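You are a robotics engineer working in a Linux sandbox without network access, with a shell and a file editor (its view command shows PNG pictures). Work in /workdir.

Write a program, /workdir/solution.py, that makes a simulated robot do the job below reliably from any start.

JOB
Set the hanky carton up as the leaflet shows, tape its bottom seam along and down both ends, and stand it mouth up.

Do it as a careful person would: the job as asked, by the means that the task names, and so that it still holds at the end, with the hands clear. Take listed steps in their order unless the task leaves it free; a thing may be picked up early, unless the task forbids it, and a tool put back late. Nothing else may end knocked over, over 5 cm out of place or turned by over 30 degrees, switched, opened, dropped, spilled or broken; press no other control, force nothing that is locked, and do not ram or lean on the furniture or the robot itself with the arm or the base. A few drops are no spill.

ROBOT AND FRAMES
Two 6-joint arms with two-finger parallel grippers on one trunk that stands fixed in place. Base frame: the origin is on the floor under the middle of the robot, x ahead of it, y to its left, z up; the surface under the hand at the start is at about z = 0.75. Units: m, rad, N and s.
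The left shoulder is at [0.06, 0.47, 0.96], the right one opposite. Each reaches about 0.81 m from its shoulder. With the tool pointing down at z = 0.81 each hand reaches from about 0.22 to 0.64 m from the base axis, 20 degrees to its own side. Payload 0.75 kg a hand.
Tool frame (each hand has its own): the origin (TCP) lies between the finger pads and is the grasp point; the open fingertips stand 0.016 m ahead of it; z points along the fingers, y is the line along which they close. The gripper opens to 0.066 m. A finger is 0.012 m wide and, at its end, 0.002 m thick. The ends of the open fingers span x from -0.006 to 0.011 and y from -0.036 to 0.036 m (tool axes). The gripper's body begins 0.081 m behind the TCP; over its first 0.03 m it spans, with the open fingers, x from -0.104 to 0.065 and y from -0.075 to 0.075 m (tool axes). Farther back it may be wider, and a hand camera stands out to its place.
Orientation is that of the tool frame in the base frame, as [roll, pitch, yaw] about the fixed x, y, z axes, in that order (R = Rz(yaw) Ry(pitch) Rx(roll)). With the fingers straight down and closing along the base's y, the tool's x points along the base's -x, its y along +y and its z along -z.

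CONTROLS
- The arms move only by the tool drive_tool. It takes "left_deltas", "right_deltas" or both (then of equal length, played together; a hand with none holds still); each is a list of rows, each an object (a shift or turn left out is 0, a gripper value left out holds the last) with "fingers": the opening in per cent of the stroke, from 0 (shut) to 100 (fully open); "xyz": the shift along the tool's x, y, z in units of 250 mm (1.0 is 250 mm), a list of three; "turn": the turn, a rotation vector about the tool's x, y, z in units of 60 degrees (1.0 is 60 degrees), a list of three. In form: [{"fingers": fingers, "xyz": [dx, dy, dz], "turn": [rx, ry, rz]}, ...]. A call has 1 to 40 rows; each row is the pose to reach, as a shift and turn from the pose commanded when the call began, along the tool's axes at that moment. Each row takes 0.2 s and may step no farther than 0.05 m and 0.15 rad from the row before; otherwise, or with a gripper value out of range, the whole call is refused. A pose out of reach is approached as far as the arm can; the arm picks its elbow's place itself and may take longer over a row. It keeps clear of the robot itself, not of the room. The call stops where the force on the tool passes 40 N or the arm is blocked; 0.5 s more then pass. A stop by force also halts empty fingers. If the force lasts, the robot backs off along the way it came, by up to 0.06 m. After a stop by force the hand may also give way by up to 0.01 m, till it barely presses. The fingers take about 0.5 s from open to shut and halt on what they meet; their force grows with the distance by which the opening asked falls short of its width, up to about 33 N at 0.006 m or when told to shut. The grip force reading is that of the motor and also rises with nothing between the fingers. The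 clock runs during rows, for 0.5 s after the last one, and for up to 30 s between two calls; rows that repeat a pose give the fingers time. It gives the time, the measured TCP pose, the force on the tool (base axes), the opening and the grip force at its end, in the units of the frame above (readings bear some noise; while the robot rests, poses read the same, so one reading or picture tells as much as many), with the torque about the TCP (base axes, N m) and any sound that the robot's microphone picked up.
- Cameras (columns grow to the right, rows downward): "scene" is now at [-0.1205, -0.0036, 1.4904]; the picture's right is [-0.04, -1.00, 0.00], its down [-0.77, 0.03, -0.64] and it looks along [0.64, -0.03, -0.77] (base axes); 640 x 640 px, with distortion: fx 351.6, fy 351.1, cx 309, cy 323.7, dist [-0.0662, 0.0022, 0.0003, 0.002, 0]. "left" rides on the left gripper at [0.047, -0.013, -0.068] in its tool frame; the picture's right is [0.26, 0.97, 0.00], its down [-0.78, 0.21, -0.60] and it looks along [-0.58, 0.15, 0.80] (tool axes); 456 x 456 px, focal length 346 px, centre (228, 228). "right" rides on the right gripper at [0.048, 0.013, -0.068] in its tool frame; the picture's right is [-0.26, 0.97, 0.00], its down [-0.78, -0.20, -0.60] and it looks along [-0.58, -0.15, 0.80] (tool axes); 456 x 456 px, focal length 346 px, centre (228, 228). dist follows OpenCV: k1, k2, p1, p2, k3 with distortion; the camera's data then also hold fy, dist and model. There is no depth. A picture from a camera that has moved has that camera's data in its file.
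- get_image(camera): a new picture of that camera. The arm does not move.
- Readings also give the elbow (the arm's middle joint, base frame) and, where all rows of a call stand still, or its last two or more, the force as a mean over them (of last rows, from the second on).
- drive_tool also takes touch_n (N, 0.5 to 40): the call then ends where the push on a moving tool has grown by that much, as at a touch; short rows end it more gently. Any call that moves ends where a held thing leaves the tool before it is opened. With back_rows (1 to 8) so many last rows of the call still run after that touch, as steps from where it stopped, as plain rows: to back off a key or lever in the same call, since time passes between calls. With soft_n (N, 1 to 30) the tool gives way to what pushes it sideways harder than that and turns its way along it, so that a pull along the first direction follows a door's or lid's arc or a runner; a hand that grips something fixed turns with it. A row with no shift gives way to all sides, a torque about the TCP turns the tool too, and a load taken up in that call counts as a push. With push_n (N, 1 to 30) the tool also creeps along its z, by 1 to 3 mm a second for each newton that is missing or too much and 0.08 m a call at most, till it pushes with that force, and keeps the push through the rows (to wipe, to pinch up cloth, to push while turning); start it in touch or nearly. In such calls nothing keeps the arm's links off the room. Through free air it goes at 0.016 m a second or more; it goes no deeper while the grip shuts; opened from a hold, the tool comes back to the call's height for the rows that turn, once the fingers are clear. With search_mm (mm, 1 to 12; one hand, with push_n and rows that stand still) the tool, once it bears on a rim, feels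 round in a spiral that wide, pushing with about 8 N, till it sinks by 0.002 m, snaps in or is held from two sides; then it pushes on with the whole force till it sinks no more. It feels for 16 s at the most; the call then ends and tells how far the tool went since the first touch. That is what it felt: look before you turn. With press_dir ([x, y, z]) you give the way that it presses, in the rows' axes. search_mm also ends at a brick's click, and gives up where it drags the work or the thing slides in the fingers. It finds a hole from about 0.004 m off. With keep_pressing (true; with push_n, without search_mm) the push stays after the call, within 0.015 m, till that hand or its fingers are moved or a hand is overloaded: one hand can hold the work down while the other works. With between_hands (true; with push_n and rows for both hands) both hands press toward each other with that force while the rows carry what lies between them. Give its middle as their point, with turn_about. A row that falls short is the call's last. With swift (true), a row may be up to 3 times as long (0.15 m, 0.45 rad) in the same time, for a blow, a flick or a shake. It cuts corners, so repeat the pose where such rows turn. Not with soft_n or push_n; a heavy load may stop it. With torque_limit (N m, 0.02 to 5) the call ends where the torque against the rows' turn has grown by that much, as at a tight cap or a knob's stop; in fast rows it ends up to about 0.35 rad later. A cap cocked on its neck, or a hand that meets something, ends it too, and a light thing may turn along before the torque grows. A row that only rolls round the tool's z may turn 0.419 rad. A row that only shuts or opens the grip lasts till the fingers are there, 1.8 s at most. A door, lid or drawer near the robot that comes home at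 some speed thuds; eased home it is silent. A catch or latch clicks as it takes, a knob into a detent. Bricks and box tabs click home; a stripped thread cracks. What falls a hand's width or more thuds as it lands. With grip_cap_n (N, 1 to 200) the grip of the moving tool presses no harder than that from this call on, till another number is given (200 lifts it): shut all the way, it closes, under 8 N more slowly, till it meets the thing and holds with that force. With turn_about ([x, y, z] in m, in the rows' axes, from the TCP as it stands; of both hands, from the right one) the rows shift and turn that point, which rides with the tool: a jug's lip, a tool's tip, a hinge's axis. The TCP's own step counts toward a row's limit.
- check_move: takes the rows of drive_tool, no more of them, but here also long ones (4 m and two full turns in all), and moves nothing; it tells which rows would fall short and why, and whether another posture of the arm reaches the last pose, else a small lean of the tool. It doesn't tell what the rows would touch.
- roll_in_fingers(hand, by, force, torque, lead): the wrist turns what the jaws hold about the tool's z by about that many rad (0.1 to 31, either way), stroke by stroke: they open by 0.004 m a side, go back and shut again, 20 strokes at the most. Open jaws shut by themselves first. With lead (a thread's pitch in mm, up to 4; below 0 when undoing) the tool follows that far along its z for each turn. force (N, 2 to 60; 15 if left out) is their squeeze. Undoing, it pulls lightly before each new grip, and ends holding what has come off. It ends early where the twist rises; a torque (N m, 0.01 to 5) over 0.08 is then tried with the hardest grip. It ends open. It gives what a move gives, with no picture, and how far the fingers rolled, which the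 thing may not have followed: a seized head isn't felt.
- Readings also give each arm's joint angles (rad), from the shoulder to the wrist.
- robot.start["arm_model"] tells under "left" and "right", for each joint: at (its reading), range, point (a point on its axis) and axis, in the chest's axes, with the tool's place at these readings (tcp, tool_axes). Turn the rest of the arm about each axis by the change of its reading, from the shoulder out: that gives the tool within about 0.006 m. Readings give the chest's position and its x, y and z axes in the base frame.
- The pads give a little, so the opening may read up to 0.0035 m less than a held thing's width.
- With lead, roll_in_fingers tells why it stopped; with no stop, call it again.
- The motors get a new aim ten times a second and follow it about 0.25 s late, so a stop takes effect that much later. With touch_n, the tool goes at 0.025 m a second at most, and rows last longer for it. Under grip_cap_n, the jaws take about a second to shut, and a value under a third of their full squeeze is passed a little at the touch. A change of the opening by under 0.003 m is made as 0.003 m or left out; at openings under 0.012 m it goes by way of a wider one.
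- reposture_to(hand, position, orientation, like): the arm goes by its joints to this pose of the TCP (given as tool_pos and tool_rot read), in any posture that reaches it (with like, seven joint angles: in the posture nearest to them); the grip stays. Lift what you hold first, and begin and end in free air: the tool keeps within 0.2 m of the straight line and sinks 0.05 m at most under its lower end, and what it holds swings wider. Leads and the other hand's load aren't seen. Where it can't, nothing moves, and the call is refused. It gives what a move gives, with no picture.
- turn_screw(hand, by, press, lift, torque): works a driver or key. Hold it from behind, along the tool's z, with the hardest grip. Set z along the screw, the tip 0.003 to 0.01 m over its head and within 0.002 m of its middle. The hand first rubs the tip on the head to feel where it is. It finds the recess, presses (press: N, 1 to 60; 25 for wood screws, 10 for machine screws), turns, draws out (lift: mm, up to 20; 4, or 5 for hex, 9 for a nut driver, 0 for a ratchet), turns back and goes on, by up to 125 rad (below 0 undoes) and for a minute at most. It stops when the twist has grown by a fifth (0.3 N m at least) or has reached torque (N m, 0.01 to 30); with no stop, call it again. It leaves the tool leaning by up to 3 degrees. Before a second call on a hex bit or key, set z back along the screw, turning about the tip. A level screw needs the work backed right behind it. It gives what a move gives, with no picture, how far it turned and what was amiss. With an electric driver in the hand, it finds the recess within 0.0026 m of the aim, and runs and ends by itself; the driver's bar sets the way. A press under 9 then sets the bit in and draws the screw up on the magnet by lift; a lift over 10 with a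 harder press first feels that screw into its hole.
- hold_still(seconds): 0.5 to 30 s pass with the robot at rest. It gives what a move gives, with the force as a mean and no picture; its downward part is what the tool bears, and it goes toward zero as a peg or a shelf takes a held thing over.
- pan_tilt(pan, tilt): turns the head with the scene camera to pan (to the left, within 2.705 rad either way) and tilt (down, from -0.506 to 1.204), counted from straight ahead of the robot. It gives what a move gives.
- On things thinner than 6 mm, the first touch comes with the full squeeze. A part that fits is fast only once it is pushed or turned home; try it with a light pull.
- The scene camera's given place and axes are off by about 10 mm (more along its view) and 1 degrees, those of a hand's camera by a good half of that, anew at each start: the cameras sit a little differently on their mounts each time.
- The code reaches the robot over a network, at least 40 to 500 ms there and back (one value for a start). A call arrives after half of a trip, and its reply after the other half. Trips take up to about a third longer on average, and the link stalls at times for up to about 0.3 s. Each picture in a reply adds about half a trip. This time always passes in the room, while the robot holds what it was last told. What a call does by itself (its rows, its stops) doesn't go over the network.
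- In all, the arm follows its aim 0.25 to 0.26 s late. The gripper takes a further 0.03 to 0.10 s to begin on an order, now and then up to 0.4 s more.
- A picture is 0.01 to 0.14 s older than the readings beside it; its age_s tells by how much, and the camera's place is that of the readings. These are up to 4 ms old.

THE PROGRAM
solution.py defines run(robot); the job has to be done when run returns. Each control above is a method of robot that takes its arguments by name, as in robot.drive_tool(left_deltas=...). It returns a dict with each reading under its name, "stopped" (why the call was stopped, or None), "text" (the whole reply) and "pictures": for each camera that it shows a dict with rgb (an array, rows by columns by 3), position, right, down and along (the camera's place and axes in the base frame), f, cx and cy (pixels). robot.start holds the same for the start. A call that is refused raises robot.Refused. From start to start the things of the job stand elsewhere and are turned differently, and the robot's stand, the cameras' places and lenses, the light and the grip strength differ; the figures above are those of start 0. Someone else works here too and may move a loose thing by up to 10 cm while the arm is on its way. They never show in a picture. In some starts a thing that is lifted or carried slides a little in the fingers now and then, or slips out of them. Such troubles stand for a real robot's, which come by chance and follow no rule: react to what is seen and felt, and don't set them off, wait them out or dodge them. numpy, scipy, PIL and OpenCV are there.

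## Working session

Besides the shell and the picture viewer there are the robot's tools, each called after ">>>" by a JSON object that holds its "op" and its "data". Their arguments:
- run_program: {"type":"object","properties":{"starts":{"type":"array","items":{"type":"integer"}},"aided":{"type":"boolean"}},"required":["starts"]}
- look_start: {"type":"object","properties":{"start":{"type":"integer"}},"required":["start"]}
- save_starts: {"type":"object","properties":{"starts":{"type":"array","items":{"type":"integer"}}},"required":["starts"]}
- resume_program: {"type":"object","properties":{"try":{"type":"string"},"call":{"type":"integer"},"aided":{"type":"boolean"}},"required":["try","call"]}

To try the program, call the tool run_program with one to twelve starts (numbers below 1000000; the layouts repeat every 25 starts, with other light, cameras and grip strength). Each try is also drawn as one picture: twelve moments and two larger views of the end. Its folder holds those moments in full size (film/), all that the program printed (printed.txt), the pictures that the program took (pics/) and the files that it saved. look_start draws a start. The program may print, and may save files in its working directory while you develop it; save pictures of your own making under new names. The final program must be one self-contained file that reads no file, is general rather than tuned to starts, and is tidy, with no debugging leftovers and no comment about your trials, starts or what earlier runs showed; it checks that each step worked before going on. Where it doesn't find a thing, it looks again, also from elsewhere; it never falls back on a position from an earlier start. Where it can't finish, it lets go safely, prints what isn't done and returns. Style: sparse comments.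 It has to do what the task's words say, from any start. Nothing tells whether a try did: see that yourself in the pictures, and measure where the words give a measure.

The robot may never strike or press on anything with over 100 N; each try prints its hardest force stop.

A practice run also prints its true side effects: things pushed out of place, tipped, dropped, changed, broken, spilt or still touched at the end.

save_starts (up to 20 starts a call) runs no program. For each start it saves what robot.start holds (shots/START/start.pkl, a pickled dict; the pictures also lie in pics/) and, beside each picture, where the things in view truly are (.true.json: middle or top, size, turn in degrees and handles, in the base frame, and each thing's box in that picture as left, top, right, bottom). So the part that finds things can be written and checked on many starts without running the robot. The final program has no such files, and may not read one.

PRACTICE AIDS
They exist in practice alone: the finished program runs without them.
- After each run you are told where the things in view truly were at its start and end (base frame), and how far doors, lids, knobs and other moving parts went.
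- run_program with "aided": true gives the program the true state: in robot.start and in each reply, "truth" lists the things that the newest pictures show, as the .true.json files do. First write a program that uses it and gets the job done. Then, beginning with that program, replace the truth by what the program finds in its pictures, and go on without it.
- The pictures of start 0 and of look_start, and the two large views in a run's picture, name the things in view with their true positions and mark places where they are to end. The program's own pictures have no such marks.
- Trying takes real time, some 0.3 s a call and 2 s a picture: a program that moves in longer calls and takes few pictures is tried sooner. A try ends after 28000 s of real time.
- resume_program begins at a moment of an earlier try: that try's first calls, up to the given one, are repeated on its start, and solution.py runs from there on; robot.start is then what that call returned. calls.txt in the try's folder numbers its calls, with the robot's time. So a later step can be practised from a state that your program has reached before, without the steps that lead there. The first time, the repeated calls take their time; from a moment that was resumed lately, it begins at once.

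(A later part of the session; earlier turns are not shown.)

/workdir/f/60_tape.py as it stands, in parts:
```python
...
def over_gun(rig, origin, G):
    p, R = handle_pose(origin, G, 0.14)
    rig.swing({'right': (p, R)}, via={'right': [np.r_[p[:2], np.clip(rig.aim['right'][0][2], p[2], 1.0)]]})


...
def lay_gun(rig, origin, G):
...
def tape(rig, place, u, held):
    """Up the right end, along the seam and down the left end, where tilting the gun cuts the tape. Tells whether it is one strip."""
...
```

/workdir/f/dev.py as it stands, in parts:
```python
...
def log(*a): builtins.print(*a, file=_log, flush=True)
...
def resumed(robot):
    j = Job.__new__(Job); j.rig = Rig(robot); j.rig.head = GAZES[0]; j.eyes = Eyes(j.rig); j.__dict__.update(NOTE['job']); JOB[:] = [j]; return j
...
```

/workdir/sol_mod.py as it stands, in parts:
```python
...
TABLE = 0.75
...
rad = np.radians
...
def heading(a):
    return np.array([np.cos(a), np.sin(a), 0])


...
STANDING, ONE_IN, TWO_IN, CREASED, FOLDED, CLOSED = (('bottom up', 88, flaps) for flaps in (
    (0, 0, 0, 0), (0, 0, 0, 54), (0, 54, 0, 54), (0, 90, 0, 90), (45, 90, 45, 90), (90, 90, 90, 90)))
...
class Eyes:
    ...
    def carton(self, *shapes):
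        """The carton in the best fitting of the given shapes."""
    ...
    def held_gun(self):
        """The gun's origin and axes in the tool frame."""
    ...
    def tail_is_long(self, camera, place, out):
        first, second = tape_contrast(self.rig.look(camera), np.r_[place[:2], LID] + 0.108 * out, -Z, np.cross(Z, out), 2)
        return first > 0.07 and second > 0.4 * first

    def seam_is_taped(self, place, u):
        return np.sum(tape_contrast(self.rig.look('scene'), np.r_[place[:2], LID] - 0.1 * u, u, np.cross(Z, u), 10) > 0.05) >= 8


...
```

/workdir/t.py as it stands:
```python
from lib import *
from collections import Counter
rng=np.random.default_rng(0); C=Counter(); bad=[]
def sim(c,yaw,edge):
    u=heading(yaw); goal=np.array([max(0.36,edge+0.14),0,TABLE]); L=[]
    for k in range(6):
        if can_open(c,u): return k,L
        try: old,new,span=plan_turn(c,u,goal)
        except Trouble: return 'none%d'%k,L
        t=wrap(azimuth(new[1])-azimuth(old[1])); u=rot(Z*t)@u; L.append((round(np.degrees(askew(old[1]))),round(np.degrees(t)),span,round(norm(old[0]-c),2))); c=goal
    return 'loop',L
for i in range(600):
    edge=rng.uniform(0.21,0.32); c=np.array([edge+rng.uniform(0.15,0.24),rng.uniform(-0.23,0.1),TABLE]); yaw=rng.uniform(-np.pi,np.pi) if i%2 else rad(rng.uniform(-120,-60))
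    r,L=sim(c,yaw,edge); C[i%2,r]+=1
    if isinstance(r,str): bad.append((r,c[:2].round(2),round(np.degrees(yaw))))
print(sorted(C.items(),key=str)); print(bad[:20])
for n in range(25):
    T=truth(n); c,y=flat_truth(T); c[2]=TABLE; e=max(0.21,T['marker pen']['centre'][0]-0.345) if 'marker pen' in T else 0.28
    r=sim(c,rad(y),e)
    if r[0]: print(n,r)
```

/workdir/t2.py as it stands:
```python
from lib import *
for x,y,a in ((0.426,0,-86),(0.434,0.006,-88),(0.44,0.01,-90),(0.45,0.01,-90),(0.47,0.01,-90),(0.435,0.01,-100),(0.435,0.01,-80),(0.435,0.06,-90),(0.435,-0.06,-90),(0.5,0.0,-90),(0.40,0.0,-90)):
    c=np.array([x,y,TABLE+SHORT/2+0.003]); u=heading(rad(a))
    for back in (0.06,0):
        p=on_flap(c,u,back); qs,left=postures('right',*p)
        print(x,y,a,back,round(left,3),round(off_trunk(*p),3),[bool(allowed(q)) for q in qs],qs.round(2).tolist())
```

```bash
cd /workdir && cp f_old10/70_flip.py f/ && sed -n 176,268p f/60_tape.py && sed -n 120,260p f/80_job.py
```

```text
    rig.move({'right': rig.by('right', (0.14 if rig.aim['right'][0][1] < place[1] - 0.22 else 0.26) * Z)}, step=0.02)
    pose = on_seam(place, u, HELD, -END - 0.03, 0.03, -35)
    rig.swing({'right': pose}, via={'right': [pose[0] + 0.04 * u - 0.03 * np.cross(Z, u)]})


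class Roller:
    """The tape gun's roller on the carton. A stop is a place along the seam, a height and a lean."""

    def __init__(self, rig, place, u, held):
        self.rig, self.seam = rig, (place, u, held)
        self.hold, self.felt, self.spot, self.laid, self.cut = rig.push['left'], np.zeros(3), None, None, False

    def reaches(self, stop, margin=0.006):
        return reachable({'right': on_seam(*self.seam, *stop)}, margin)

    def move(self, stop, force=0 * Z, brace=None, step=0.006, passes=0):
        rig, (p, R) = self.rig, on_seam(*self.seam, *stop)
        ways, push = {'right': (p + self.felt, R)}, {'right': force}
        if brace is not None:
            ways['left'], push['left'] = rig.aim['left'], self.hold - brace * force
        rig.heard.clear()
        rig.move(ways, step=step, passes=passes, push=push)
        self.spot = np.clip(stop[:2], [ROLLER_R - END, -HIGH], [END - ROLLER_R, 0])
        self.cut |= 'snap' in rig.heard
        if 'rip' in rig.heard:
            self.laid = self.spot

    def press(self, stop, normal, force, follow=0.008, **options):
        """Also shifts later stops to where the card is felt."""
        self.move(stop, -force * normal, **options)
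        lag = self.rig.pose('right')[0] - self.rig.aim['right'][0]
        if norm(lag) > 0.024:
            raise Trouble('the tape gun left the carton')
        self.gap = -lag @ normal
        self.felt = np.clip(self.felt - np.clip(0.8 * self.gap, -0.3 * follow, follow) * normal, -0.018, 0.018)

    def run(self, stops, normal, force, **options):
        """Tape is heard to run every 2 cm; where it stays silent for longer, the roller rubs on with more force."""
        ahead = np.array([normal[2], normal @ self.seam[1], 0])
        for stop in stops:
            for k in range(7):
                self.press(stop + 0.003 * (k % 2) * ahead, normal, force, **options)
                if self.cut or self.laid is not None and norm(self.spot - self.laid) < 0.0205:
                    break
                force = min(force + 0.8, 9.5)
            if self.laid is None:
                raise Trouble('the tape does not stick')
        return force


def tape(rig, place, u, held):
    """Up the right end, along the seam and down the left end, where tilting the gun cuts the tape. Tells whether it is one strip."""
    roller, before = Roller(rig, place, u, held), (-END - 0.02, -0.052, -48)
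    if not roller.reaches(before):
        raise Trouble('the tape gun has turned in the hand')
    steep = next((lean for lean in (-60, -56, -52) if roller.reaches((-END - 0.006, -0.052, lean))), -48)
    roller.move(before, step=0.02, passes=1)
    roller.move((-END, -0.052, steep), -2 * u, 0.6)
    force = roller.run([(-END, up, steep) for up in (-0.052, -0.039, -0.026)] + [(-END, -0.013, steep / 2 - 23)], u, 5, brace=0.6)
    roller.run([(-END, -0.001, -44)], u, min(force, 5.5), brace=0.6, follow=0)
    roller.move((0.003 - END, 0.009, -38), -2 * u, 0.3)
    roller.move((0.014 - END, 0.016, -30), -u, 0)
    roller.move((0.027 - END, 0.014, -22))
    roller.run([(a, ROLLER_R, lean) for a, lean in ((-0.092, -18), (-0.071, -12), (-0.05, -7))], Z, 5.2, follow=0.003)
    lift_off(rig, 0.13 * np.cross(Z, u) - 0.12 * u)
    roller.felt[:2] /= 2
    roller.run([(a, ROLLER_R, 3 + 200 * a) for a in np.linspace(-0.028, 0.081, 6)], Z, 5.2, follow=0.002)
    roller.run([(0.101, ROLLER_R, 24)], Z, 4.5, follow=0)
    roller.move((0.101, ROLLER_R, 32), -1.5 * Z)
    roller.move((0.101, ROLLER_R, 54), -1.5 * Z, step=0.015)
    hold_side(rig, place, u)
    for stop, force in (((END - 0.002, 0.011, 58), 1), ((END + 0.007, 0, 66), 0), ((END + 0.005, -0.011, 74), 0)):
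        roller.move(stop, -force * Z)
    for _ in range(4):
        roller.run([(END, -0.011, 74)], -u, 5.5, step=0.002)
        if roller.gap < 0.003:
            break
    steep = next((lean for lean in (74, 70, 66) if roller.reaches((END, -0.055, lean), 0.026)), 64)
    roller.run([(END, -0.022, 74), (END, -0.033, steep / 2 + 37), (END, -0.044, steep), (END, -0.055, steep)], -u, 6.5)
    whole = not roller.cut
    for lean, force in ((steep / 2 + 27, 5.5), (55, 5), (48, 4.5), (42, 4), (36, 4), (31, 4)):
        roller.press((END, -0.055, lean), -u, force, follow=0.003, step=0.008)
        if 'snap' in rig.heard:
            break
    roller.move((END + 0.03, -0.05, lean))
    roller.move((END + 0.05, 0.01, 31))
    lift_off(rig, 0.04 * Y)
    rig.park('left')
    rig.move({'right': [rig.by('right', 0.03 * Z - 0.04 * Y), rig.by('right', 0.06 * Z - 0.2 * Y + 0.06 * X)]}, step=0.012)
    return whole

    def crease(self, box):
        crease_shorts(self.rig, box.place, box.u, self.check(box))
        self.creased = True

    def fold_longs(self, box):
        fold_long(self.rig, box.place, box.u, box.flaps, self.check(box))

    def shift(self, box):
        beside_corners(self.rig, box.place, box.u)
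        self.eyes.confirm_carton(box)
        lift_box(self.rig, (box.place, diagonal(box.u)), (self.taping[0], diagonal(self.taping[1])), False)

    def tape_seam(self, box):
        rig, eyes = self.rig, self.eyes
        rig.park('right')
        hold_lid(rig, box.place, box.u, self.check(box))
        box = eyes.carton(CLOSED, FOLDED)
        if min(box.flaps) < 75 and not self.strips:
            raise Trouble('the long flaps are not held shut')
        self.grasp_gun()
        raise_gun(rig, box.place, box.u)
        held = eyes.held_gun()
        self.strips += 1
        self.taped = tape(rig, box.place, box.u, held)
        over_gun(rig, *self.rest)
        lay_gun(rig, *self.rest)
        if not self.taped:
            raise Trouble('the tape parted')

    def inspect(self, sound):
        if not sound and self.strips < 3:
            self.taped = False
            raise Trouble('the tape does not run along the seam and down both ends')
        if not sound:
            print('Not done: the tape does not run along the whole seam and down both ends.')

    def flip(self, box):
        eyes, place, u = self.eyes, box.place, box.u
        self.inspect(eyes.seam_is_taped(place, u) and eyes.tail_is_long('scene', place, -u))
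        beside_corners(self.rig, place, u)
        eyes.confirm_carton(box)
        self.inspect(eyes.tail_is_long('right', place, u))
        lift_box(self.rig, (place, diagonal(u)), (self.end, heading(rad(-84))), True)

    def next_step(self, carton):
        """What the carton needs next, and the shapes to look for after that."""
        front, right, back, left = carton.flaps
        same = carton.rest, 88, tuple(carton.flaps)
        if carton.rest == 'lying':
            if carton.shear > 20:
                return self.stand, STANDING, TUBE
            origin, G = self.eyes.gun()
            if origin[1] > self.taping[0][1] - 0.235:
                return self.clear_gun, FLAT
            free = gun_gap(origin, G, carton.place, carton.u) > 0.068 and can_open(carton.place, carton.u, self.front)
            return (self.open, TUBE, FLAT) if free else (self.drag, FLAT)
        if self.taped:
            return self.flip, UPRIGHT, CLOSED
        if self.strips or min(front, back) > 24:
            return (self.tape_seam, CLOSED) if stands_at(carton, *self.taping) else (self.shift, same)
        if not stands_at(carton, *(self.taping if self.creased else self.folding)):
            return self.slide, same
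        if self.creased:
            return self.fold_longs, FOLDED
        return (self.fold_left, ONE_IN) if left < 30 else (self.fold_right, TWO_IN) if right < 30 else (self.crease, CREASED)

    def recover(self):
        """Gets both hands clear; a gun that is still held goes back to where it lay."""
        rig = self.rig
        for _ in range(3):
            if rig.load['right'] is EMPTY or rig.width('right') < 0.012:
                break
            rig.relax('right')
            p = rig.aim['right'][0]
            rise, inward = np.clip(1.08 - p[2], 0.04, 0.11) * Z, unit(SHOULDER['right'] - p)
            with contextlib.suppress(Trouble):
                rig.move({'right': [rig.by('right', rise + reach * inward) for reach in (0.03, 0.07)]}, step=0.008)
                withdraw(rig, 'left')
                p, R = rig.aim['right']
                rig.move({'right': (np.array([p[0], min(p[1], -0.2), max(p[2], 1.08)]), R)}, step=0.012)
                over_gun(rig, *self.rest)
                lay_gun(rig, *self.rest)
        withdraw(rig, *HANDS)

    def work(self):
        """Looks at the carton and does what it needs next, until it stands mouth up."""
        shapes, tries = self.possible(), collections.Counter()
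        while True:
            try:
                carton = self.carton = self.eyes.carton(*shapes)
                if carton.rest == 'mouth up':
                    return self.return_gun()
                step, *shapes = self.next_step(carton)
                tries[step] += 1
                if tries[step] > 7:
                    break
                step(carton)
            except Trouble as trouble:
                tries['again'] += 1
                if tries['again'] > 12:
                    raise
                print(f'Looking again, since {trouble}.')
                self.recover()
                shapes = self.possible()
        raise Trouble('a step does not have its effect')

    def possible(self):
        if self.taped:
            return CLOSED, UPRIGHT
        return (FOLDED, CREASED, CLOSED) if self.creased else SHAPES[:5] if self.opened else (FLAT,)


def run(robot):
    rig, job = Rig(robot), None
    try:
        rig.calibrate()
        job = Job(rig)
        job.work()
        print('The carton is set up, taped and stands mouth up.')
    except Trouble as trouble:
        print(f'Not done: the carton is not taped and stood mouth up with the gun put back, since {trouble}.')
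        if job is None:
            return withdraw(rig, *HANDS)
        job.recover()
        if job.home:
            with contextlib.suppress(Trouble):
                job.return_gun()
            job.recover()
```

```bash
cd /workdir && cat build.py; cat f/dev.py; ls -t m | head; cat runs/111_start1022/printed.txt | tail -30
```

```text
import sys,glob,pickle,py_compile
# build.py main.py [try call]
src=''.join(open(f).read() for f in sorted(glob.glob('f/[0-8]*.py')))
res=None
if len(sys.argv)>2:
    res=(int(sys.argv[3]),pickle.load(open(glob.glob(f'runs/{sys.argv[2]}*')[0]+'/snap.pkl','rb'))[int(sys.argv[3])])
open('solution.py','w').write(src+f'\nRESUME={res!r}\n'+open('f/dev.py').read()+'\n'+open(sys.argv[1]).read()); py_compile.compile('solution.py',doraise=True)


import pickle, builtins, sys
DRY = '/tmp/dry' in __import__('os').getcwd()
np.set_printoptions(precision=3, suppress=True, linewidth=200)
_log = open('log.txt', 'w'); TRUTH = {}; SNAP = {}; VIEWS = []; RIG = [None]; JOB = []; QUIET = [False]; NOTE = {}
def log(*a): builtins.print(*a, file=_log, flush=True)
def mm(v): return '[' + ' '.join(f'{x*1000:.0f}' for x in v) + ']'
class Spy:
    def __init__(s, robot, n): s.r = robot; s.n = n; s.start = robot.start; s.Refused = robot.Refused; s.note(robot.start)
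    def note(s, r):
        for t in r.get('truth', None) or []: TRUTH[t['name']] = t
    def __getattr__(s, name):
        def call(**k):
            g = RIG[0]
            if JOB: NOTE['job'] = {k: v for k, v in JOB[0].__dict__.items() if k not in ('rig', 'eyes', 'carton')}
            if g: NOTE['_q'] = {h: g.told_joints(h) for h in HANDS}; NOTE['_sag'] = g.sag; SNAP[s.n] = pickle.dumps((g.error, g.sent, g.aim, g.trim, NOTE, TRUTH, g.push, g.drag, g.load))
            s.n += 1; r = getattr(s.r, name)(**k); s.note(r)
            extra = [l for l in r['text'].split('\n') if not l.startswith(('time_s', 'left_', 'right_', 'chest', 'head')) and 'joints allow' not in l and 'stops so far' not in l]
            if name != 'get_image' and ([e for e in extra if e.replace(', rip', '') != 'heard: rip'] or r['stopped']): log('  !!', s.n, name, ' | '.join(e[:60 if 'touch_n' in k else 260] for e in extra))
            return r
        return call
def angles():
    d = {n.replace('hanky carton ', '').replace('bottom', 'B').replace('top', 'T').replace(' flap', '').replace(' ', ''): t['now'] for n, t in TRUTH.items() if 'hanky' in n and 'now' in t}
    t = TRUTH.get('hanky carton')
    if not t: return ''
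    return f"W={d.get('leftwall',0):.0f} " + ' '.join(f'{k[0]+k[-1]}={d[k]:.0f}' for k in sorted(d, key=lambda k: k[-1] + k[0]) if abs(d[k]) > 2 and 'wall' not in k) + f" {mm(t['centre'])} {t['yaw']:.0f}/{t['tilt']}"
def state(g, hands, tag):
    if not QUIET[0]: log(g.robot.n, f"{g.reply['time_s']:.0f}s", tag, *[f"{h[0]}{mm(g.pose(h)[0])} e{mm(g.pose(h)[0]-g.aim[h][0])} F{mm(g.force(h)/1000)}" + (f" p{norm(g.push[h]):.1f} w{g.width(h)*1000:.1f} T{norm(g.reply[h+'_wrist_torque']):.2f} {','.join(g.heard)}" if g.load[h][0] else f' w{g.width(h)*1000:.0f}' if tag != 'm' else '') for h in hands], angles().split('[')[0][:5]+'['+angles().split('[')[-1] if g.load['right'][0] else angles())
def _wrap(name, hands, tag):
    f = getattr(Rig, name)
    def w(g, *a, **k):
        r = f(g, *a, **k); state(g, hands(a), tag); return r
    setattr(Rig, name, w)
_cal = Rig.calibrate
def cal(g): QUIET[0] = True; _cal(g); QUIET[0] = False
Rig.calibrate = cal
_wrap('lower', lambda a: a[:1], 'low'); _wrap('move', lambda a: a[0], 'm'); _wrap('swing', lambda a: a[0], 'sw'); _wrap('grip', lambda a: a[:1], 'g'); _wrap('wait', lambda a: [], 'wait')
REC = []
_send = Rig.send
def send(g, rows, grip, options):
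    for h in rows:
        w = min(off_trunk(*displaced(h, ps, g.told_joints(h), g.error[h][6:])) for ps in rows[h])
        if w < 0: log('  !! deck', g.robot.n + 1, h, round(w, 3))
    r = _send(g, rows, grip, options); REC.append((g.robot.n, {k: v for k, v in g.reply.items() if k not in ('pictures', 'truth', 'text')}, dict(g.sent), list(rows))); return r
Rig.send = send
_look = Rig.look
def look(g, cam):
    v = _look(g, cam); VIEWS.append((g.robot.n, dict(v.__dict__), dict(TRUTH), {h: (g.pose(h), g.width(h)) for h in HANDS})); return v
Rig.look = look
_init = Rig.__init__
def init(g, robot):
    _init(g, Spy(robot, RESUME[0] if RESUME else 0)); RIG[0] = g
    if RESUME:
        g.error, g.sent, g.aim, tr, n, t, *pu = pickle.loads(RESUME[1]); g.trim = tr if pu else g.trim; g.push = pu[0] if pu else g.push; g.drag = pu[1] if len(pu) > 1 else g.drag; g.load = {h: (l if l[0] else EMPTY) for h, l in pu[2].items()}; NOTE.update(n); g.sag = n.get('_sag', g.sag); TRUTH.update({**t, **TRUTH})
Rig.__init__ = init
def true_box():
    t = TRUTH['hanky carton']; u = heading(rad(t['yaw']))
    return (np.array(t['centre']) + TRUTH['hanky carton back wall']['centre']) / 2, u, np.cross(Z, u)
def true_gun():
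    t = TRUTH['blue tape gun']; G = rot(Z * rad(t['yaw'])) @ (np.diag([1, -1, -1]) if t['tilt'] > 90 else np.eye(3))
    return np.array(t['centre']) + G @ [0.035, 0.0095, 0], G
def standing():
    t = TRUTH['hanky carton back wall']; u = heading(rad(TRUTH['hanky carton']['yaw'])); c = np.array(t['centre']) - 0.0715 * np.cross(Z, u); c[2] = TABLE; return c, u
def gunlog(g):
    p,R=g.pose('right'); G=R@CARRIED.T; O=p-G@HANDLE; t=TRUTH['blue tape gun']
    log('   gun: centre off',mm((np.array(t['centre'])-(O+G@[-0.035,-0.0095,0]))@G),'handle off',mm((np.array(t['handles'][0])-(O+G@[-0.1287,-0.0258,0]))@G),t['tilt'],[n for n in TRUTH if 'tape' in n or 'strip' in n][2:])
def true_carton():
    t = TRUTH['hanky carton back wall']; v = -unit(t['axis']); u = unit(np.subtract(t['pivot'], t['centre'])); u = unit(u - v * (u @ v)); n = np.cross(u, v)
    W = rad(180 - t['now']); return np.array(t['centre']) - 0.0715 * (np.cos(W) * u + np.sin(W) * n), u, v, np.degrees(W)
def _eye(name, f):
    g = getattr(Eyes, name)
    def w(e, *a):
        t = __import__('time').process_time()
        try: r = g(e, *a)
        except Trouble as x: log(e.rig.robot.n, 'see', name, 'FAILED', angles()); NOTE.setdefault('tags', {})[e.rig.robot.n] = 'failed ' + name; raise
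        NOTE.setdefault('tags', {})[e.rig.robot.n] = name; log(e.rig.robot.n, f"{e.rig.reply['time_s']:.0f}s see", f(e, r), f"({__import__('time').process_time()-t:.0f}s)"); return r
    setattr(Eyes, name, w)
def _carton(e, r):
    out = f'{r.rest} {mm(r.place[:2])} {np.degrees(azimuth(r.u)):.0f} W{r.shear:.0f} {r.flaps} q{r.seen:.2f}/{r.merit:.0f}'
    if 'hanky carton back wall' in TRUTH:
        c, u, v, W = true_carton(); out += f' d{mm((r.place-c)[:2])} {np.degrees(wrap(azimuth(r.u)-azimuth(u))):.0f} ' + angles().split('[')[0]
    return out
_eye('carton', _carton); _eye('table_edge', lambda e, r: f'edge {r:.3f}')
_eye('gun', lambda e, r: f'gun {mm(r[0][:2])} {np.degrees(azimuth(r[1][:,0])):.0f}{" FLIPPED"*int(r[1][2,2]<0)}' + (f' d{mm((r[0]-true_gun()[0])[:2])} {TRUTH["blue tape gun"]["yaw"]}/{TRUTH["blue tape gun"]["tilt"]}' if 'blue tape gun' in TRUTH else ''))
_eye('held_gun', lambda e, r: f'held {mm((r[0]+r[1]@HANDLE)@HELD[1])} {np.degrees(rvec(HELD[1].T@r[1])).round(1)}')
_eye('tail_is_long', lambda e, r: f'tail {r}'); _eye('seam_is_taped', lambda e, r: f'seam {r}')
_tc = tape_contrast
def tape_contrast(v, a, b, c, n):
    r = _tc(v, a, b, c, n); log('say contrast', (r if n > 2 else _tc(v, a, b, c, 4)).round(2)); return r
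def print(*a): log('say', *a); builtins.print(*a)
_ns = Job.next_step
def ns(j, c):
    JOB[:] = [j]; r = _ns(j, c); log('say step', r[0].__name__); return r
Job.next_step = ns
_fe = fit_errors
def fit_errors(views):
    r = _fe(views); log('say agree', dict(r[1])); return r
real_run = run
def resumed(robot):
    j = Job.__new__(Job); j.rig = Rig(robot); j.rig.head = GAZES[0]; j.eyes = Eyes(j.rig); j.__dict__.update(NOTE['job']); JOB[:] = [j]; return j
def _staged(name):
    f = globals()[name]
    def w(*a, **k):
        log('--', name); 
        return f(*a, **k)
    globals()[name] = w
for _n in 'open_tube drag_flat stand_up crease_shorts fold_short hold_back carry fold_long hold_lid take_gun lay_gun right_gun tip_over pull_gun tape hold_side lift_box withdraw'.split(): _staged(_n)
if DRY:
    _pose = Rig.pose; Rig.pose = lambda g, h: g.aim[h] if h in g.aim and g.push[h].any() else _pose(g, h)
def run(robot):
    try: main(robot)
    except (SystemError, Trouble) as e: log('ENDED', repr(e))
    finally:
        g = RIG[0]; NOTE['_q'] = {h: g.told_joints(h) for h in HANDS}; NOTE['_sag'] = g.sag; SNAP[g.robot.n] = pickle.dumps((g.error, g.sent, g.aim, g.trim, NOTE, TRUTH, g.push, g.drag, g.load))
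        pickle.dump(SNAP, open('snap.pkl', 'wb')); pickle.dump(VIEWS, open('views.pkl', 'wb')); pickle.dump(REC, open('rec.pkl', 'wb'))

from scipy.optimize import least_squares
def true_held(g):
    g.look('scene'); t=TRUTH['blue tape gun']; p,R=g.pose('right'); G0=R@CARRIED.T; O0=p-G0@HANDLE
    def f(x):
        G=G0@rot(x[3:]); O=O0+G0@x[:3]
        return np.r_[(O+G@[-0.035,-0.0095,0]-t['centre'])/0.0005,(O+G@[-0.1287,-0.0258,0]-t['handles'][0])/0.0005,(np.degrees(np.arccos(G[2,2]))-t['tilt'])/0.4,np.degrees(wrap(azimuth(G[:,0])-rad(t['yaw'])))*norm(G[:2,0])**2/0.5,x[3:]/0.1]
    x=least_squares(f,np.zeros(6)+1e-3).x; O,G=O0+G0@x[:3],G0@rot(x[3:])
    log('   held: shift',mm(x[:3]+np.cross(x[3:],HANDLE)),'rot',np.degrees(x[3:]).round(1))
    return O,G
def rollerlog(g,place,u):
    O,G=true_held(g); c,u=standing(); B=np.c_[-u,np.cross(Z,u),Z]
    log('   roller',mm((O+G@ROLLER-np.r_[c[:2],LID])@B),'axis',np.degrees(G[:,2]@B)[[0,2]].round(1),'lean',round(np.degrees(np.arctan2(G[:,0]@u,-G[2,0]))),g.heard)
f2.py
f1.py
k2.py
k.py
d.py
p.py
t.py
t2.py
g.py
x.py
Looking again, since stopped in row 27 (right hand): the held thing left the tool; the commanded pose is now the measured one.
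Looking again, since the tape does not run along the seam and down both ends.
Looking again, since the tape parted.
Looking again, since the tape parted.
Looking again, since the carton's corners are out of reach.
Looking again, since the carton's corners are out of reach.
Looking again, since the carton's corners are out of reach.
Looking again, since the carton's corners are out of reach.
Looking again, since the carton's corners are out of reach.
Looking again, since the carton's corners are out of reach.
Not done: the carton is not taped and stood mouth up with the gun put back, since a step does not have its effect.
```

```bash
cd /workdir && cat m/f2.py; echo ----; cat m/f1.py; echo ----; grep -n "" runs/092_start122/log.txt | sed -n '/-- tape/,+70p' | cut -c1-200 | head -90; sed -n 1,60p f/70_flip.py
```

```text
def watched(rig):
    mv=rig.move
    def w(*a,**k):
        mv(*a,**k)
        if k.get('push'): rig.look('scene'); log('say',{h:rig.push[h].round(1).tolist() for h in HANDS},angles())
    rig.move=w
def main(robot):
    j=resumed(robot); box=j.eyes.carton(CREASED); watched(j.rig)
    fold_long(j.rig,box.place,box.u,box.flaps,lambda:0)
    j.eyes.carton(FOLDED)
----
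def fold_long(rig, place, u, check, D=0.035):
    v = np.cross(Z, u)
    ahead = {'left': unit(u - 0.4 * v), 'right': unit(v - u)}
    crease = {h: place - SIDE[h] * v * (SHORT / 2 + 0.011) + Z * (FLAP + HIGH + 0.002) for h in HANDS}

    def ray(h, angle):
        return Z * np.cos(rad(angle)) + SIDE[h] * v * np.sin(rad(angle))

    def off(angle):
        return D * np.clip((70 - angle) / 35, 0, 1)

    def pose(h, angle, r, lead=0, back=0):
        tip = crease[h] + r * ray(h, angle) + lead * ray(h, angle + 90) - back * ahead[h] - SIDE[h] * off(angle) * u
        return tool(tip, frame(ahead[h] * np.cos(rad(50)) - Z * np.sin(rad(50)), -Z))

    def bent(h):
        p, R = rig.pose(h)
        d = p + TIP * R[:, 2] - crease[h]
        return np.degrees(np.arctan2(SIDE[h] * v @ d, d[2]))

    rig.swing({h: pose(h, -18, 0.11, back=0.03) for h in HANDS}, 0.012)
    rig.move({h: pose(h, -25, 0.058) for h in HANDS}, passes=1)
    rig.move({h: pose(h, 0, 0.056) for h in HANDS}, step=0.01, push={h: 3 * (ray(h, 90) + SIDE[h] * u * D / 0.075) for h in HANDS})
    angles, force = {h: bent(h) for h in HANDS}, {h: 4 for h in HANDS}
    while min(angles.values()) < 76 and max(force.values()) < 11:
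        rig.move({h: pose(h, min(a, 76) + 4, 0.055 - 0.00008 * a, 0.011) for h, a in angles.items()}, step=0.008,
                 push={h: force[h] * (ray(h, a + 90) + SIDE[h] * u * off(a) / 0.06) for h, a in angles.items()})
        rig.look('scene'); log('say', force, {h: round(bent(h)) for h in HANDS}, angles_())
        for h in HANDS:
            force[h] += 2 * (angles[h] < 76 and bent(h) < angles[h] + 5)
            angles[h] = bent(h)
    rig.move({h: [pose(h, a - 45, 0.05), pose(h, a - 70, 0.09, back=0.04)] for h, a in angles.items()}, step=0.02)
angles_=angles
def main(robot):
    j=resumed(robot); box=j.eyes.carton(CREASED)
    fold_long(j.rig,box.place,box.u,None)
    j.eyes.carton(FOLDED)
----
199:-- tape
200:274 592s m r[610 -301 981] e[0 -1 2] F[-2 0 -3] p0.0 w21.9 T0.14  W=89 [343 -153 875] -43/90
201:275 594s m r[609 -300 944] e[1 -2 1] F[-2 -1 -4] p2.0 w21.9 T0.50  l[354 -69 947] e[1 2 -2] F[0 1 20] W=89 [343 -153 875] -43/90
202:276 595s m r[609 -300 945] e[1 -2 1] F[1 -3 -3] p5.0 w21.9 T0.65 rip l[356 -70 947] e[4 1 -2] F[-1 4 18] W=89 [342 -153 875] -43/90
203:277 596s m r[608 -301 949] e[-0 -1 -7] F[7 -3 -6] p5.0 w21.9 T0.58  l[356 -71 947] e[4 1 -1] F[-0 1 19] W=89 [342 -153 875] -43/90
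204:278 598s m r[608 -300 967] e[-1 0 -2] F[4 -2 -8] p5.0 w21.9 T0.52  l[355 -72 947] e[2 -0 -2] F[-0 -0 20] W=89 [342 -153 875] -43/90
205:279 598s m r[608 -300 971] e[-0 0 -2] F[5 -2 -6] p5.8 w21.9 T0.65 rip l[354 -73 947] e[1 -1 -2] F[0 -1 19] W=89 [342 -153 875] -43/90
206:280 600s m r[602 -295 1002] e[0 -1 -2] F[11 -4 -5] p5.8 w21.9 T0.56  l[353 -73 947] e[1 -1 -2] F[1 -2 21] W=89 [342 -153 875] -43/90
207:281 602s m r[587 -274 1044] e[-5 9 4] F[8 -0 -2] p5.5 w21.9 T0.12 rip l[353 -72 947] e[1 -0 -2] F[1 -2 18] W=90 [342 -153 875] -43/90
208:282 604s m r[577 -271 1064] e[-3 3 -2] F[6 1 -3] p2.0 w21.9 T0.11  l[350 -73 947] e[-3 -1 -2] F[1 -4 21] W=90 [342 -153 875] -43/90
209:283 606s m r[558 -253 1091] e[-1 0 -0] F[6 0 -3] p1.0 w21.9 T0.08  l[349 -72 947] e[-3 -1 -2] F[2 -3 22] W=90 [342 -153 875] -43/90
210:284 608s m r[534 -233 1107] e[-0 -3 3] F[6 2 -3] p0.0 w21.9 T0.09  W=90 [342 -153 875] -43/90
211:285 609s m r[526 -225 1106] e[1 -3 -3] F[5 1 4] p5.2 w21.9 T0.48  W=90 [342 -153 875] -43/90
212:286 612s m r[498 -198 1114] e[1 -3 -1] F[6 1 4] p5.2 w21.8 T0.41 rip W=90 [342 -153 875] -43/90
213:287 614s m r[471 -173 1121] e[1 -3 1] F[3 0 5] p5.2 w21.8 T0.42 rip W=90 [342 -153 875] -43/90
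214:288 614s m l[350 -71 948] e[-3 0 -1] F[0 1 4] W=90 [342 -153 875] -43/90
215:289 617s m l[355 107 1001] e[1 1 2] F[2 -4 -1] W=90 [342 -153 875] -43/90
216:290 619s m r[443 -147 1125] e[-1 -2 0] F[2 2 5] p5.2 w21.9 T0.33 rip W=89 [342 -153 875] -43/90
217:291 621s m r[419 -123 1128] e[1 -3 0] F[3 1 3] p5.2 w21.9 T0.21 rip W=89 [342 -153 875] -43/90
218:292 623s m r[391 -97 1130] e[-0 -1 0] F[-2 -3 -0] p5.2 w21.9 T0.21 rip W=89 [342 -153 875] -43/90
219:293 625s m r[367 -72 1131] e[2 -1 0] F[0 -2 1] p5.2 w21.9 T0.13 rip,rip W=89 [343 -153 875] -43/90
220:294 627s m r[340 -48 1130] e[1 -1 0] F[-1 -2 3] p5.2 w21.9 T0.09 rip W=89 [343 -153 875] -43/90
221:295 629s m r[314 -23 1128] e[1 -1 -0] F[-0 -4 1] p5.2 w21.9 T0.19 rip W=89 [343 -153 875] -43/90
222:296 631s m r[288 2 1126] e[1 -1 1] F[-1 -3 0] p4.5 w21.9 T0.14 rip W=89 [343 -152 875] -43/90
223:297 632s m r[264 20 1118] e[-5 1 1] F[-1 -4 -6] p1.5 w21.9 T0.40  W=89 [343 -153 875] -43/90
224:298 634s m r[224 61 1081] e[-1 -0 2] F[1 -6 -5] p1.5 w21.9 T0.23  W=89 [343 -153 875] -43/90
225:-- hold_side
226:299 637s sw l[399 -56 977] e[0 0 -0] F[-4 3 -1] w0 W=89 [343 -153 875] -43/90
227:300 639s m l[399 -57 946] e[-0 -1 -3] F[-2 0 11] W=89 [343 -153 875] -43/90
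228:301 640s m l[399 -58 946] e[0 -1 -3] F[3 -3 15] W=89 [343 -153 875] -43/90
229:302 641s m r[205 78 1070] e[-1 -0 1] F[0 -7 -6] p1.0 w21.9 T0.36  W=89 [343 -153 875] -43/90
230:303 643s m r[187 96 1041] e[-0 0 4] F[1 -7 -5] p0.0 w21.9 T0.40  W=89 [343 -153 875] -43/90
231:304 645s m r[180 103 1007] e[1 -0 3] F[2 -8 -5] p0.0 w21.9 T0.34  W=89 [343 -153 875] -43/90
232:305 646s m r[180 101 998] e[-3 1 -6] F[-5 13 -5] p5.5 w21.9 T0.66 rip W=89 [343 -153 875] -43/90
233:306 647s m r[183 103 998] e[2 1 5] F[-2 -6 -4] p6.5 w21.9 T0.49  W=89 [343 -153 875] -43/90
234:307 648s m r[183 102 976] e[1 1 -6] F[-4 7 -3] p6.5 w22.0 T0.59 rip W=89 [343 -153 875] -43/90
235:308 649s m r[182 101 967] e[1 0 -4] F[-4 9 -3] p6.5 w22.0 T0.65  W=89 [343 -153 875] -43/90
236:309 650s m r[183 101 965] e[1 0 5] F[-3 3 -3] p6.5 w22.0 T0.54  W=89 [343 -153 875] -43/90
237:310 651s m r[183 100 958] e[1 -1 1] F[-4 5 -2] p7.3 w22.0 T0.63  W=89 [343 -153 875] -43/90
238:311 652s m r[183 100 957] e[0 -0 -3] F[-6 11 -4] p8.1 w22.0 T0.64  W=89 [343 -153 875] -43/90
239:312 653s m r[183 100 953] e[0 -0 -4] F[-5 8 -6] p8.9 w22.1 T0.67  W=89 [343 -153 875] -43/90
240:313 653s m r[184 99 956] e[1 -1 -4] F[-4 7 -6] p9.5 w22.3 T0.87  W=89 [343 -153 875] -43/90
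241:314 654s m r[185 98 957] e[1 -1 -0] F[-6 13 -6] p9.5 w22.3 T0.81  W=89 [343 -153 875] -43/90
242:315 655s m r[186 97 960] e[1 -1 -0] F[-6 13 -6] p9.5 w22.6 T0.79  W=90 [343 -153 875] -43/90
243:316 657s m r[199 84 987] e[1 -2 -1] F[-4 11 -4] p5.5 w22.6 T0.61  W=89 [343 -153 875] -43/90
244:317 658s m r[215 70 1010] e[1 -2 -0] F[-3 10 -5] p5.0 w22.6 T0.61  W=89 [343 -153 875] -43/90
245:318 660s m r[228 57 1026] e[1 -2 1] F[-2 10 -5] p4.5 w22.6 T0.55  W=89 [343 -153 875] -43/90
246:  !! 319 drive_tool heard: snap
247:319 661s m r[239 46 1038] e[-1 -0 1] F[-1 8 -4] p4.0 w22.6 T0.47 snap W=89 [343 -153 875] -43/90
248:320 663s m r[216 67 1045] e[-2 -0 4] F[0 -5 -6] p0.0 w22.6 T0.29  W=89 [343 -153 875] -43/90
249:321 666s m r[202 81 1104] e[-1 -0 3] F[1 -8 -7] p0.0 w22.6 T0.33  W=89 [343 -153 875] -43/90
250:322 666s m l[399 -56 946] e[-0 1 -3] F[2 -2 2] W=89 [343 -153 875] -43/90
251:323 668s m l[402 -16 996] e[3 0 -3] F[4 -4 -1] W=89 [343 -153 875] -43/90
252:324 672s sw l[432 356 1130] e[-2 2 2] F[1 -1 -1] w0 W=89 [343 -153 875] -43/90
253:325 676s m r[261 -120 1165] e[-2 -1 4] F[1 4 -2] p0.0 w22.6 T0.20  W=89 [343 -153 875] -43/90
254:326 684s sw r[424 -459 916] e[0 2 3] F[1 -0 -2] p0.0 w22.1 T0.37  W=89 [357 -152 875] -38/90
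255:-- lay_gun
256:328 686s m r[425 -460 820] e[2 1 2] F[-0 -2 -1] p0.0 w21.9 T0.30  W=89 [357 -152 875] -38/90
257:329 689s m r[425 -459 777] e[1 2 2] F[0 -1 0] p0.0 w21.9 T0.25  W=89 [357 -152 875] -38/90
258:329 689s low r[425 -459 777] e[1 2 2] F[0 -1 0] p0.0 w21.9 T0.25  W=89 [357 -152 875] -38/90
259:330 690s g r[425 -458 777] e[2 3 2] F[0 1 1] w66 W=89 bB=90 fB=90 lB=92 rB=92 [357 -152 875] -38/90
260:331 692s m r[424 -460 915] e[1 2 2] F[0 -0 -2] W=89 bB=90 fB=90 lB=92 rB=92 [357 -152 875] -38/90
261:332 698s sw r[434 -357 1127] e[1 -3 -1] F[-3 -1 -2] w66 W=89 bB=90 fB=90 lB=92 rB=92 [357 -152 875] -38/90
262:335 698s see bottom up [396 -97] -38 W89 [90 90 90 90] q0.48/241 d[-5 -2] 1 W=89 bB=90 fB=90 lB=92 rB=92  (5s)
263:say step flip
264:say contrast [0.26 0.26 0.28 0.3  0.34 0.39 0.43 0.48 0.51 0.57]
265:336 698s see seam True (0s)
266:say contrast [0.87 0.92 0.86 0.08]
267:337 698s see tail True (0s)
268:338 709s sw l[317 63 869] e[-2 -1 -0] F[0 0 2] w66 r[473 -255 869] e[-0 2 0] F[-4 0 1] w66 W=89 bB=90 fB=90 lB=92 rB=92 [357 -152 875] -38/90
269:341 709s see bottom up [396 -97] -38 W88 [90 90 90 90] q0.45/216 d[-4 -2] 1 W=89 bB=90 fB=90 lB=92 rB=92  (5s)


# ---------------------------------------------------------------- turning it over

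CORNER_HEIGHT = FLAP + 0.042


def at_corners(middle, axis, height, spin=0, gap=0):
    """The open fingers of both hands astride two opposite upright edges."""
    tilt, poses = rad(27) * np.cos(spin), {}
    for h in HANDS:
        R = rot(axis * spin) @ frame(-SIDE[h] * axis * np.cos(tilt) - Z * np.sin(tilt), -Z)
        poses[h] = tool(middle + height * Z + SIDE[h] * (0.1035 + gap) * axis, R)
    return poses


def diagonal(u):
    return rot(-Z * rad(26)) @ u


def beside_corners(rig, place, u):
    poses = at_corners(place, diagonal(u), CORNER_HEIGHT, 0, 0.06)
    if not reachable(poses, 0.004, 0):
        raise Trouble("the carton's corners are out of reach")
    rig.swing(poses, OPEN, {h: [poses[h][0] + 0.14 * Z] for h in HANDS}, -1)


def lift_box(rig, old, new, over):
    """Takes the carton between both hands to a new stand of its diagonal; on the way it may be rolled over about it."""
    def bring(middle, axis, height, spin=0, force=6, **options):
        rig.move(at_corners(middle, axis, height, spin), push={h: -SIDE[h] * force * axis for h in HANDS}, **options)

    spin, low = (np.pi, LID - TABLE - CORNER_HEIGHT) if over else (0, CORNER_HEIGHT)
    rig.move(at_corners(*old, CORNER_HEIGHT, 0, 0.012), step=0.015, passes=1)
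    for force in (3, 6):
        bring(*old, CORNER_HEIGHT, 0, force, step=0.004)
    bring(*old, CORNER_HEIGHT + 0.02, step=0.005)
    for stand, height in zip(stands(old, new, 2), (0.15, 0.17) if over else (0.132, 0.132)):
        bring(*stand, height, step=0.012)
    for angle in np.linspace(0, spin, 1 + 6 * over)[1:]:
        bring(*new, 0.17, angle)
    bring(*new, low + 0.015, spin, step=0.015)
    bring(*new, low - 0.004, spin, step=0.004)
    bring(*new, low - 0.004, spin, 0)
    for up, gap, step in ((0.012, 0.025, 0.01), (0.06, 0.05, 0.02), (0.17, 0.08, 0.04)):
        rig.move(at_corners(*new, low + up, spin, gap), step=step)
    rig.park(*HANDS)
```

```bash
cd /workdir && cat m/t.py; echo ---; cat m/t2.py; echo ---; sed -n 185,199p runs/092_start122/log.txt | cut -c1-200; sed -n 1,119p f/80_job.py
```

```text
_rm = Roller.move
def rm(r, stop, *a, **k):
    n = _rm(r, stop, *a, **k)
    if 1:
        O,G=true_held(r.rig); c,u=standing(); B=np.c_[-u,np.cross(Z,u),Z]
        log('   roller', mm(stop[:2]), stop[2], '->', mm((O+G@ROLLER-np.r_[c[:2],LID])@B),'axis',np.degrees(G[:,2]@B)[[0,2]].round(1),'lean',round(np.degrees(np.arctan2(G[:,0]@u,-G[2,0]))),'felt',mm(r.felt@B), r.rig.heard)
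    return n
Roller.move = rm
def main(robot):
    j=resumed(robot); held=j.eyes.held_gun()
    place,u=np.array([0.381,-0.105,TABLE]),heading(rad(-43.5))
    tape(j.rig,place,u,held)
    log('tail',j.eyes.tail_is_long('scene',place,-u))
---
def where(r, stop, tag=''):
    O,G=true_held(r.rig); c,u=standing(); B=np.c_[-u,np.cross(Z,u),Z]
    log('   roller', tag, mm(stop[:2]), stop[2], '->', mm((O+G@ROLLER-np.r_[c[:2],LID])@B),'axis',np.degrees(G[:,2]@B)[[0,2]].round(1),'lean',round(np.degrees(np.arctan2(G[:,0]@u,-G[2,0]))),'F',(r.rig.force('right')@B).round(1), r.rig.heard)
def make(robot):
    j=resumed(robot); place,u=np.array([0.381,-0.105,TABLE]),heading(rad(-43.5))
    G=HELD[1]@rot(rad([-0.8,19.5,0])); held=(HELD[1]@np.array([0.001,0,0.001])-G@HANDLE,G)
    r=Roller(j.rig,place,u,held); r.felt=np.array([0,0,-0.003]); return j,r,place,u
def main(robot):
    j,r,place,u=make(robot)
    for stop,f in (((END,-0.025,64),4),((END,-0.025,64),6),((END,-0.025,64),8),((END,-0.025,64),10),((END,-0.03,64),8),((END,-0.04,64),8),((END,-0.054,64),8),((END,-0.054,70),8)):
        r.move(stop,f*u); where(r,stop,f)
    log('tail',j.eyes.tail_is_long('scene',place,-u))
---
252 544s m l[352 -72 947] e[-1 -1 -1] F[-1 -0 15] W=89 bB=90 fB=90 lB=91 rB=92 [343 -153 875] -43/90
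253 545s m l[353 -73 947] e[0 -2 -2] F[1 -3 21] W=89 bB=90 fB=90 lB=91 rB=92 [343 -153 875] -43/90
256 545s see bottom up [386 -101] -43 W90 [90 90 90 90] q0.46/176 d[-5 -1] 0 W=89 bB=90 fB=90 lB=91 rB=92  (10s)
259 545s see gun [481 -399] 29 d[-6 2] (5s)
260 566s sw r[424 -458 912] e[-1 2 -1] F[-1 0 2] w12 W=89 bB=90 fB=90 lB=92 rB=92 [343 -153 875] -43/90
263 566s see gun [481 -399] 29 d[-6 2] (7s)
-- take_gun
265 575s m r[424 -458 813] e[-1 2 -2] F[2 -0 -2] W=89 bB=90 fB=90 lB=92 rB=92 [343 -153 875] -43/90
266 578s m r[423 -457 773] e[-2 3 -0] F[-1 -0 2] W=89 bB=90 fB=90 lB=92 rB=92 [343 -153 875] -43/90
266 578s low r[423 -457 773] e[-2 3 -0] F[-1 -0 2] w66 W=89 bB=90 fB=90 lB=92 rB=92 [343 -153 875] -43/90
267 579s g r[424 -458 773] e[-1 2 -0] F[-1 1 4] w22 W=89 bB=90 fB=90 lB=92 rB=92 [343 -153 875] -43/90
268 581s m r[425 -456 916] e[0 3 3] F[1 -0 -7] p0.0 w21.9 T0.27  W=89 [343 -153 875] -43/90
269 587s sw r[596 -291 1098] e[-0 -1 4] F[-3 0 -5] p0.0 w21.9 T0.25  W=89 [343 -153 875] -43/90
272 587s see held [1 0 1] [-1.5 20.5  0.7] (2s)
-- tape


# ---------------------------------------------------------------- the job

def withdraw(rig, *hands):
    """Lets go, backs off along the fingers and parks, as far as each is possible."""
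    rig.relax(*hands)
    rig.load.update({h: EMPTY for h in hands})
    with contextlib.suppress(Trouble):
        rig.move({h: rig.aim[h] for h in hands}, {h: min(rig.width(h) + 0.03, OPEN) for h in hands})
        rig.move({h: rig.by(h, 0.03 * Z - 0.05 * rig.aim[h][1][:, 2]) for h in hands}, step=0.015)
    with contextlib.suppress(Trouble):
        rig.park(*hands)
        for h in hands:
            rig.reposture(h, PARKED)


def stands_at(carton, place, u):
    return norm(carton.place - place) < 0.04 and norm(carton.u - u) < 0.22


class Job:
    def __init__(self, rig):
        self.rig, self.eyes = rig, Eyes(rig)
        edge = self.front = self.eyes.table_edge()
        self.turning, opening, folding, self.end = (np.array([max(least, edge + depth), y, TABLE]) for depth, least, y in (
            (0.13, 0.36, 0), (0.15, 0.435, 0.01), (0.097, 0.4, 0), (0.12, 0.42, 0.03)))
        self.opening, self.folding = (opening, -Y), (folding, heading(rad(-92)))
        bearing = np.arccos((max(0.395, edge + 0.1) - SHOULDER['right'][0]) / 0.502)
        self.taping = np.r_[SHOULDER['right'][:2], TABLE] + 0.502 * heading(bearing), heading(bearing - rad(89))
        self.spare = np.array([edge + 0.2, -0.45, GUN_HEIGHT]), rot(Z * rad(20))
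        self.carton = self.home = self.rest = None
        self.opened = self.creased = self.taped = self.hemmed_in = False
        self.strips = 0

    def check(self, carton):
        return lambda: self.eyes.confirm_carton(carton)

    def handy_gun(self):
        """Where the gun lies, after it has been laid right if it lay awkwardly; after a miss it is first drawn clear."""
        rest = self.rest or self.spare
        for _ in range(5):
            pose = self.eyes.gun()
            if handy(*pose, self.carton):
                return pose
            grasp = None if self.hemmed_in else end_grasp(*pose, self.carton)
            self.hemmed_in = bool(grasp)
            if grasp:
                right_gun(self.rig, *grasp, rest)
                self.hemmed_in = False
            else:
                pull_gun(self.rig, pose[0], rest[0])
        raise Trouble('the tape gun does not come to lie right')

    def grasp_gun(self):
        pose = self.handy_gun()
        over_gun(self.rig, *pose)
        self.eyes.confirm_gun(*pose)
        self.home, self.rest = self.home or pose, self.rest or pose
        take_gun(self.rig, *pose)
        return pose

    def shift_gun(self, origin, G):
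        rig, self.rest = self.rig, (origin, G)
        if skew(*self.grasp_gun()) * skew(origin, G) < 0:
            rig.move({'right': rig.by('right', 0.14 * Z)}, step=0.02)
            over_gun(rig, origin, G)
        else:
            rig.move({'right': rig.by('right', 0.045 * Z)}, step=0.015)
        lay_gun(rig, origin, G)

    def clear_gun(self, flat):
        """Lays the gun aside, out of the hands' way."""
        origin, G = self.eyes.gun()
        for y in np.arange(-0.4, -0.52, -0.015):
            aside = np.array([min(origin[0], 0.52), y, origin[2]])
            turned = rot(Z * (azimuth(aside - SHOULDER['right']) + np.copysign(rad(20), skew(origin, G))))
            if gun_gap(aside, turned, flat.place, flat.u) > 0.03:
                break
        self.shift_gun(aside, turned)

    def return_gun(self):
        for _ in range(3):
            origin, G = self.eyes.gun()
            if norm(origin - self.home[0] + (G - self.home[1]) @ HANDLE) < 0.022 and abs(rvec(G @ self.home[1].T)[2]) < 0.35:
                return
            self.shift_gun(*self.home)
        raise Trouble('the tape gun is not back in its place')

    def drag(self, flat):
        drag_flat(self.rig, flat.place, flat.u, self.turning, self.front, self.check(flat))
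        self.rig.park(*HANDS)

    def open(self, flat):
        self.opened = True
        open_tube(self.rig, (flat.place, flat.u), self.opening, self.check(flat))
        self.rig.park(*HANDS)

    def stand(self, tube):
        stand_up(self.rig, tube.place + (SHORT / 2 + 0.003) * Z, tube.u, *self.folding, self.check(tube))
        let_go(self.rig, 'right', -Y)

    def slide(self, box):
        goal = self.taping if self.creased else self.folding
        self.rig.park('right')
        hold_back(self.rig, 'left', box.place, box.u, self.check(box))
        carry(self.rig, 'left', (box.place, box.u), goal)
        let_go(self.rig, 'left', goal[1])

    def fold_left(self, box):
        hold_short(self.rig, 'right', box.place, box.u, self.check(box))
        box = self.eyes.again(box)
        fold_first(self.rig, box.place, box.u)
        let_go(self.rig, 'right', box.u)

    def fold_right(self, box):
        hold_back(self.rig, 'left', box.place, box.u, self.check(box))
        fold_second(self.rig, box.place, box.u)
        let_go(self.rig, 'left', box.u)
```

```bash
cd /workdir && cat > m/a1.py <<'EOF'
def main(robot):
    j=resumed(robot); held=j.eyes.held_gun()
    place,u=np.array([0.386,-0.101,TABLE]),heading(rad(-43))
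    j.strips+=1
    j.taped=tape(j.rig,place,u,held); log('say whole',j.taped)
    over_gun(j.rig,*j.rest); lay_gun(j.rig,*j.rest)
    box=j.eyes.carton(CLOSED)
    j.eyes.seam_is_taped(box.place,box.u); j.eyes.tail_is_long('scene',box.place,-box.u)
EOF
python3 build.py m/a1.py 092_start122 272
```

```text
(no output)
```

>>> {"op": "resume_program", "data": {"try": "092_start122", "call": 272, "aided": true}}

```text
start 122: the program ran to its end; ended at 700 s after 66 calls; force stops 0; side effects: none; picture: runs/112_start122/film.png
truly, at the start (base frame, m): hanky carton back top flap middle [0.405, -0.09, 0.76], turned to 0.0 degrees (shut 90.0, open 0.0); hanky carton back wall middle [0.346, -0.021, 0.76], turned to 178.0 degrees (shut 90.0, open 0.0); hanky carton back bottom flap middle [0.287, 0.047, 0.76], turned to 0.0 degrees (shut 90.0, open 0.0); hanky carton front bottom flap middle [0.394, 0.138, 0.751], turned to 0.0 degrees (shut 90.0, open 0.0); hanky carton left bottom flap middle [0.423, 0.158, 0.757], turned to 0.0 degrees (shut 90.0, open 0.0); hanky carton front top flap middle [0.511, 0.0, 0.751], turned to 0.0 degrees (shut 90.0, open 0.0); blue tape gun middle [0.452, -0.344, 0.779], turned 17.0 degrees; hanky carton left wall middle [0.479, 0.092, 0.757], turned to 2.0 degrees (shut 90.0, open 0.0); hanky carton left top flap middle [0.536, 0.026, 0.757], turned to 0.0 degrees (shut 90.0, open 0.0)
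truly, at the end (base frame, m): hanky carton middle [0.343, -0.153, 0.875], turned -43.0 degrees; hanky carton right bottom flap middle [0.444, -0.149, 0.926], turned to 91.7 degrees (shut 90.0, open 0.0); hanky carton front bottom flap middle [0.367, -0.127, 0.93], turned to 90.4 degrees (shut 90.0, open 0.0); hanky carton right wall middle [0.47, -0.173, 0.875], turned to 89.4 degrees (shut 90.0, open 0.0); hanky carton back bottom flap middle [0.417, -0.075, 0.93], turned to 90.4 degrees (shut 90.0, open 0.0); blue tape gun middle [0.459, -0.425, 0.779], turned 29.0 degrees; hanky carton left bottom flap middle [0.339, -0.053, 0.926], turned to 91.5 degrees (shut 90.0, open 0.0); hanky carton right top flap middle [0.47, -0.173, 0.788], turned to 0.0 degrees (shut 90.0, open 0.0); new tape roll middle [0.555, 0.465, 0.774], turned -90.0 degrees; marker pen middle [0.555, 0.375, 0.759], turned 7.0 degrees; hanky carton back wall middle [0.441, -0.049, 0.875], turned to 90.6 degrees (shut 90.0, open 0.0); hanky carton front top flap middle [0.343, -0.153, 0.785], turned to 1.2 degrees (shut 90.0, open 0.0); hanky carton left wall middle [0.313, -0.029, 0.875], turned to 89.4 degrees (shut 90.0, open 0.0)
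truly, parts that move: hanky carton back top flap turns from 90 (shut) to 0 (open) degrees: 0 at the start, -8.9 to 2.4 on the way, 0.9 at the end; hanky carton back wall turns from 90 (shut) to 0 (open) degrees: 178 at the start, 45 to 178 on the way, 90.6 at the end; hanky carton back bottom flap turns from 90 (shut) to 0 (open) degrees: 0 at the start, -10 to 90.5 on the way, 90.4 at the end; hanky carton front bottom flap turns from 90 (shut) to 0 (open) degrees: 0 at the start, -4.1 to 90.5 on the way, 90.4 at the end; hanky carton left bottom flap turns from 90 (shut) to 0 (open) degrees: 0 at the start, 0 to 157.8 on the way, 91.5 at the end; hanky carton front top flap turns from 90 (shut) to 0 (open) degrees: 0 at the start, -0.6 to 6.9 on the way, 1.2 at the end; hanky carton left wall turns from 90 (shut) to 0 (open) degrees: 2 at the start, 2 to 135 on the way, 89.4 at the end; hanky carton left top flap turns from 90 (shut) to 0 (open) degrees: 0 at the start, 0 to 0 on the way, 0 at the end
```

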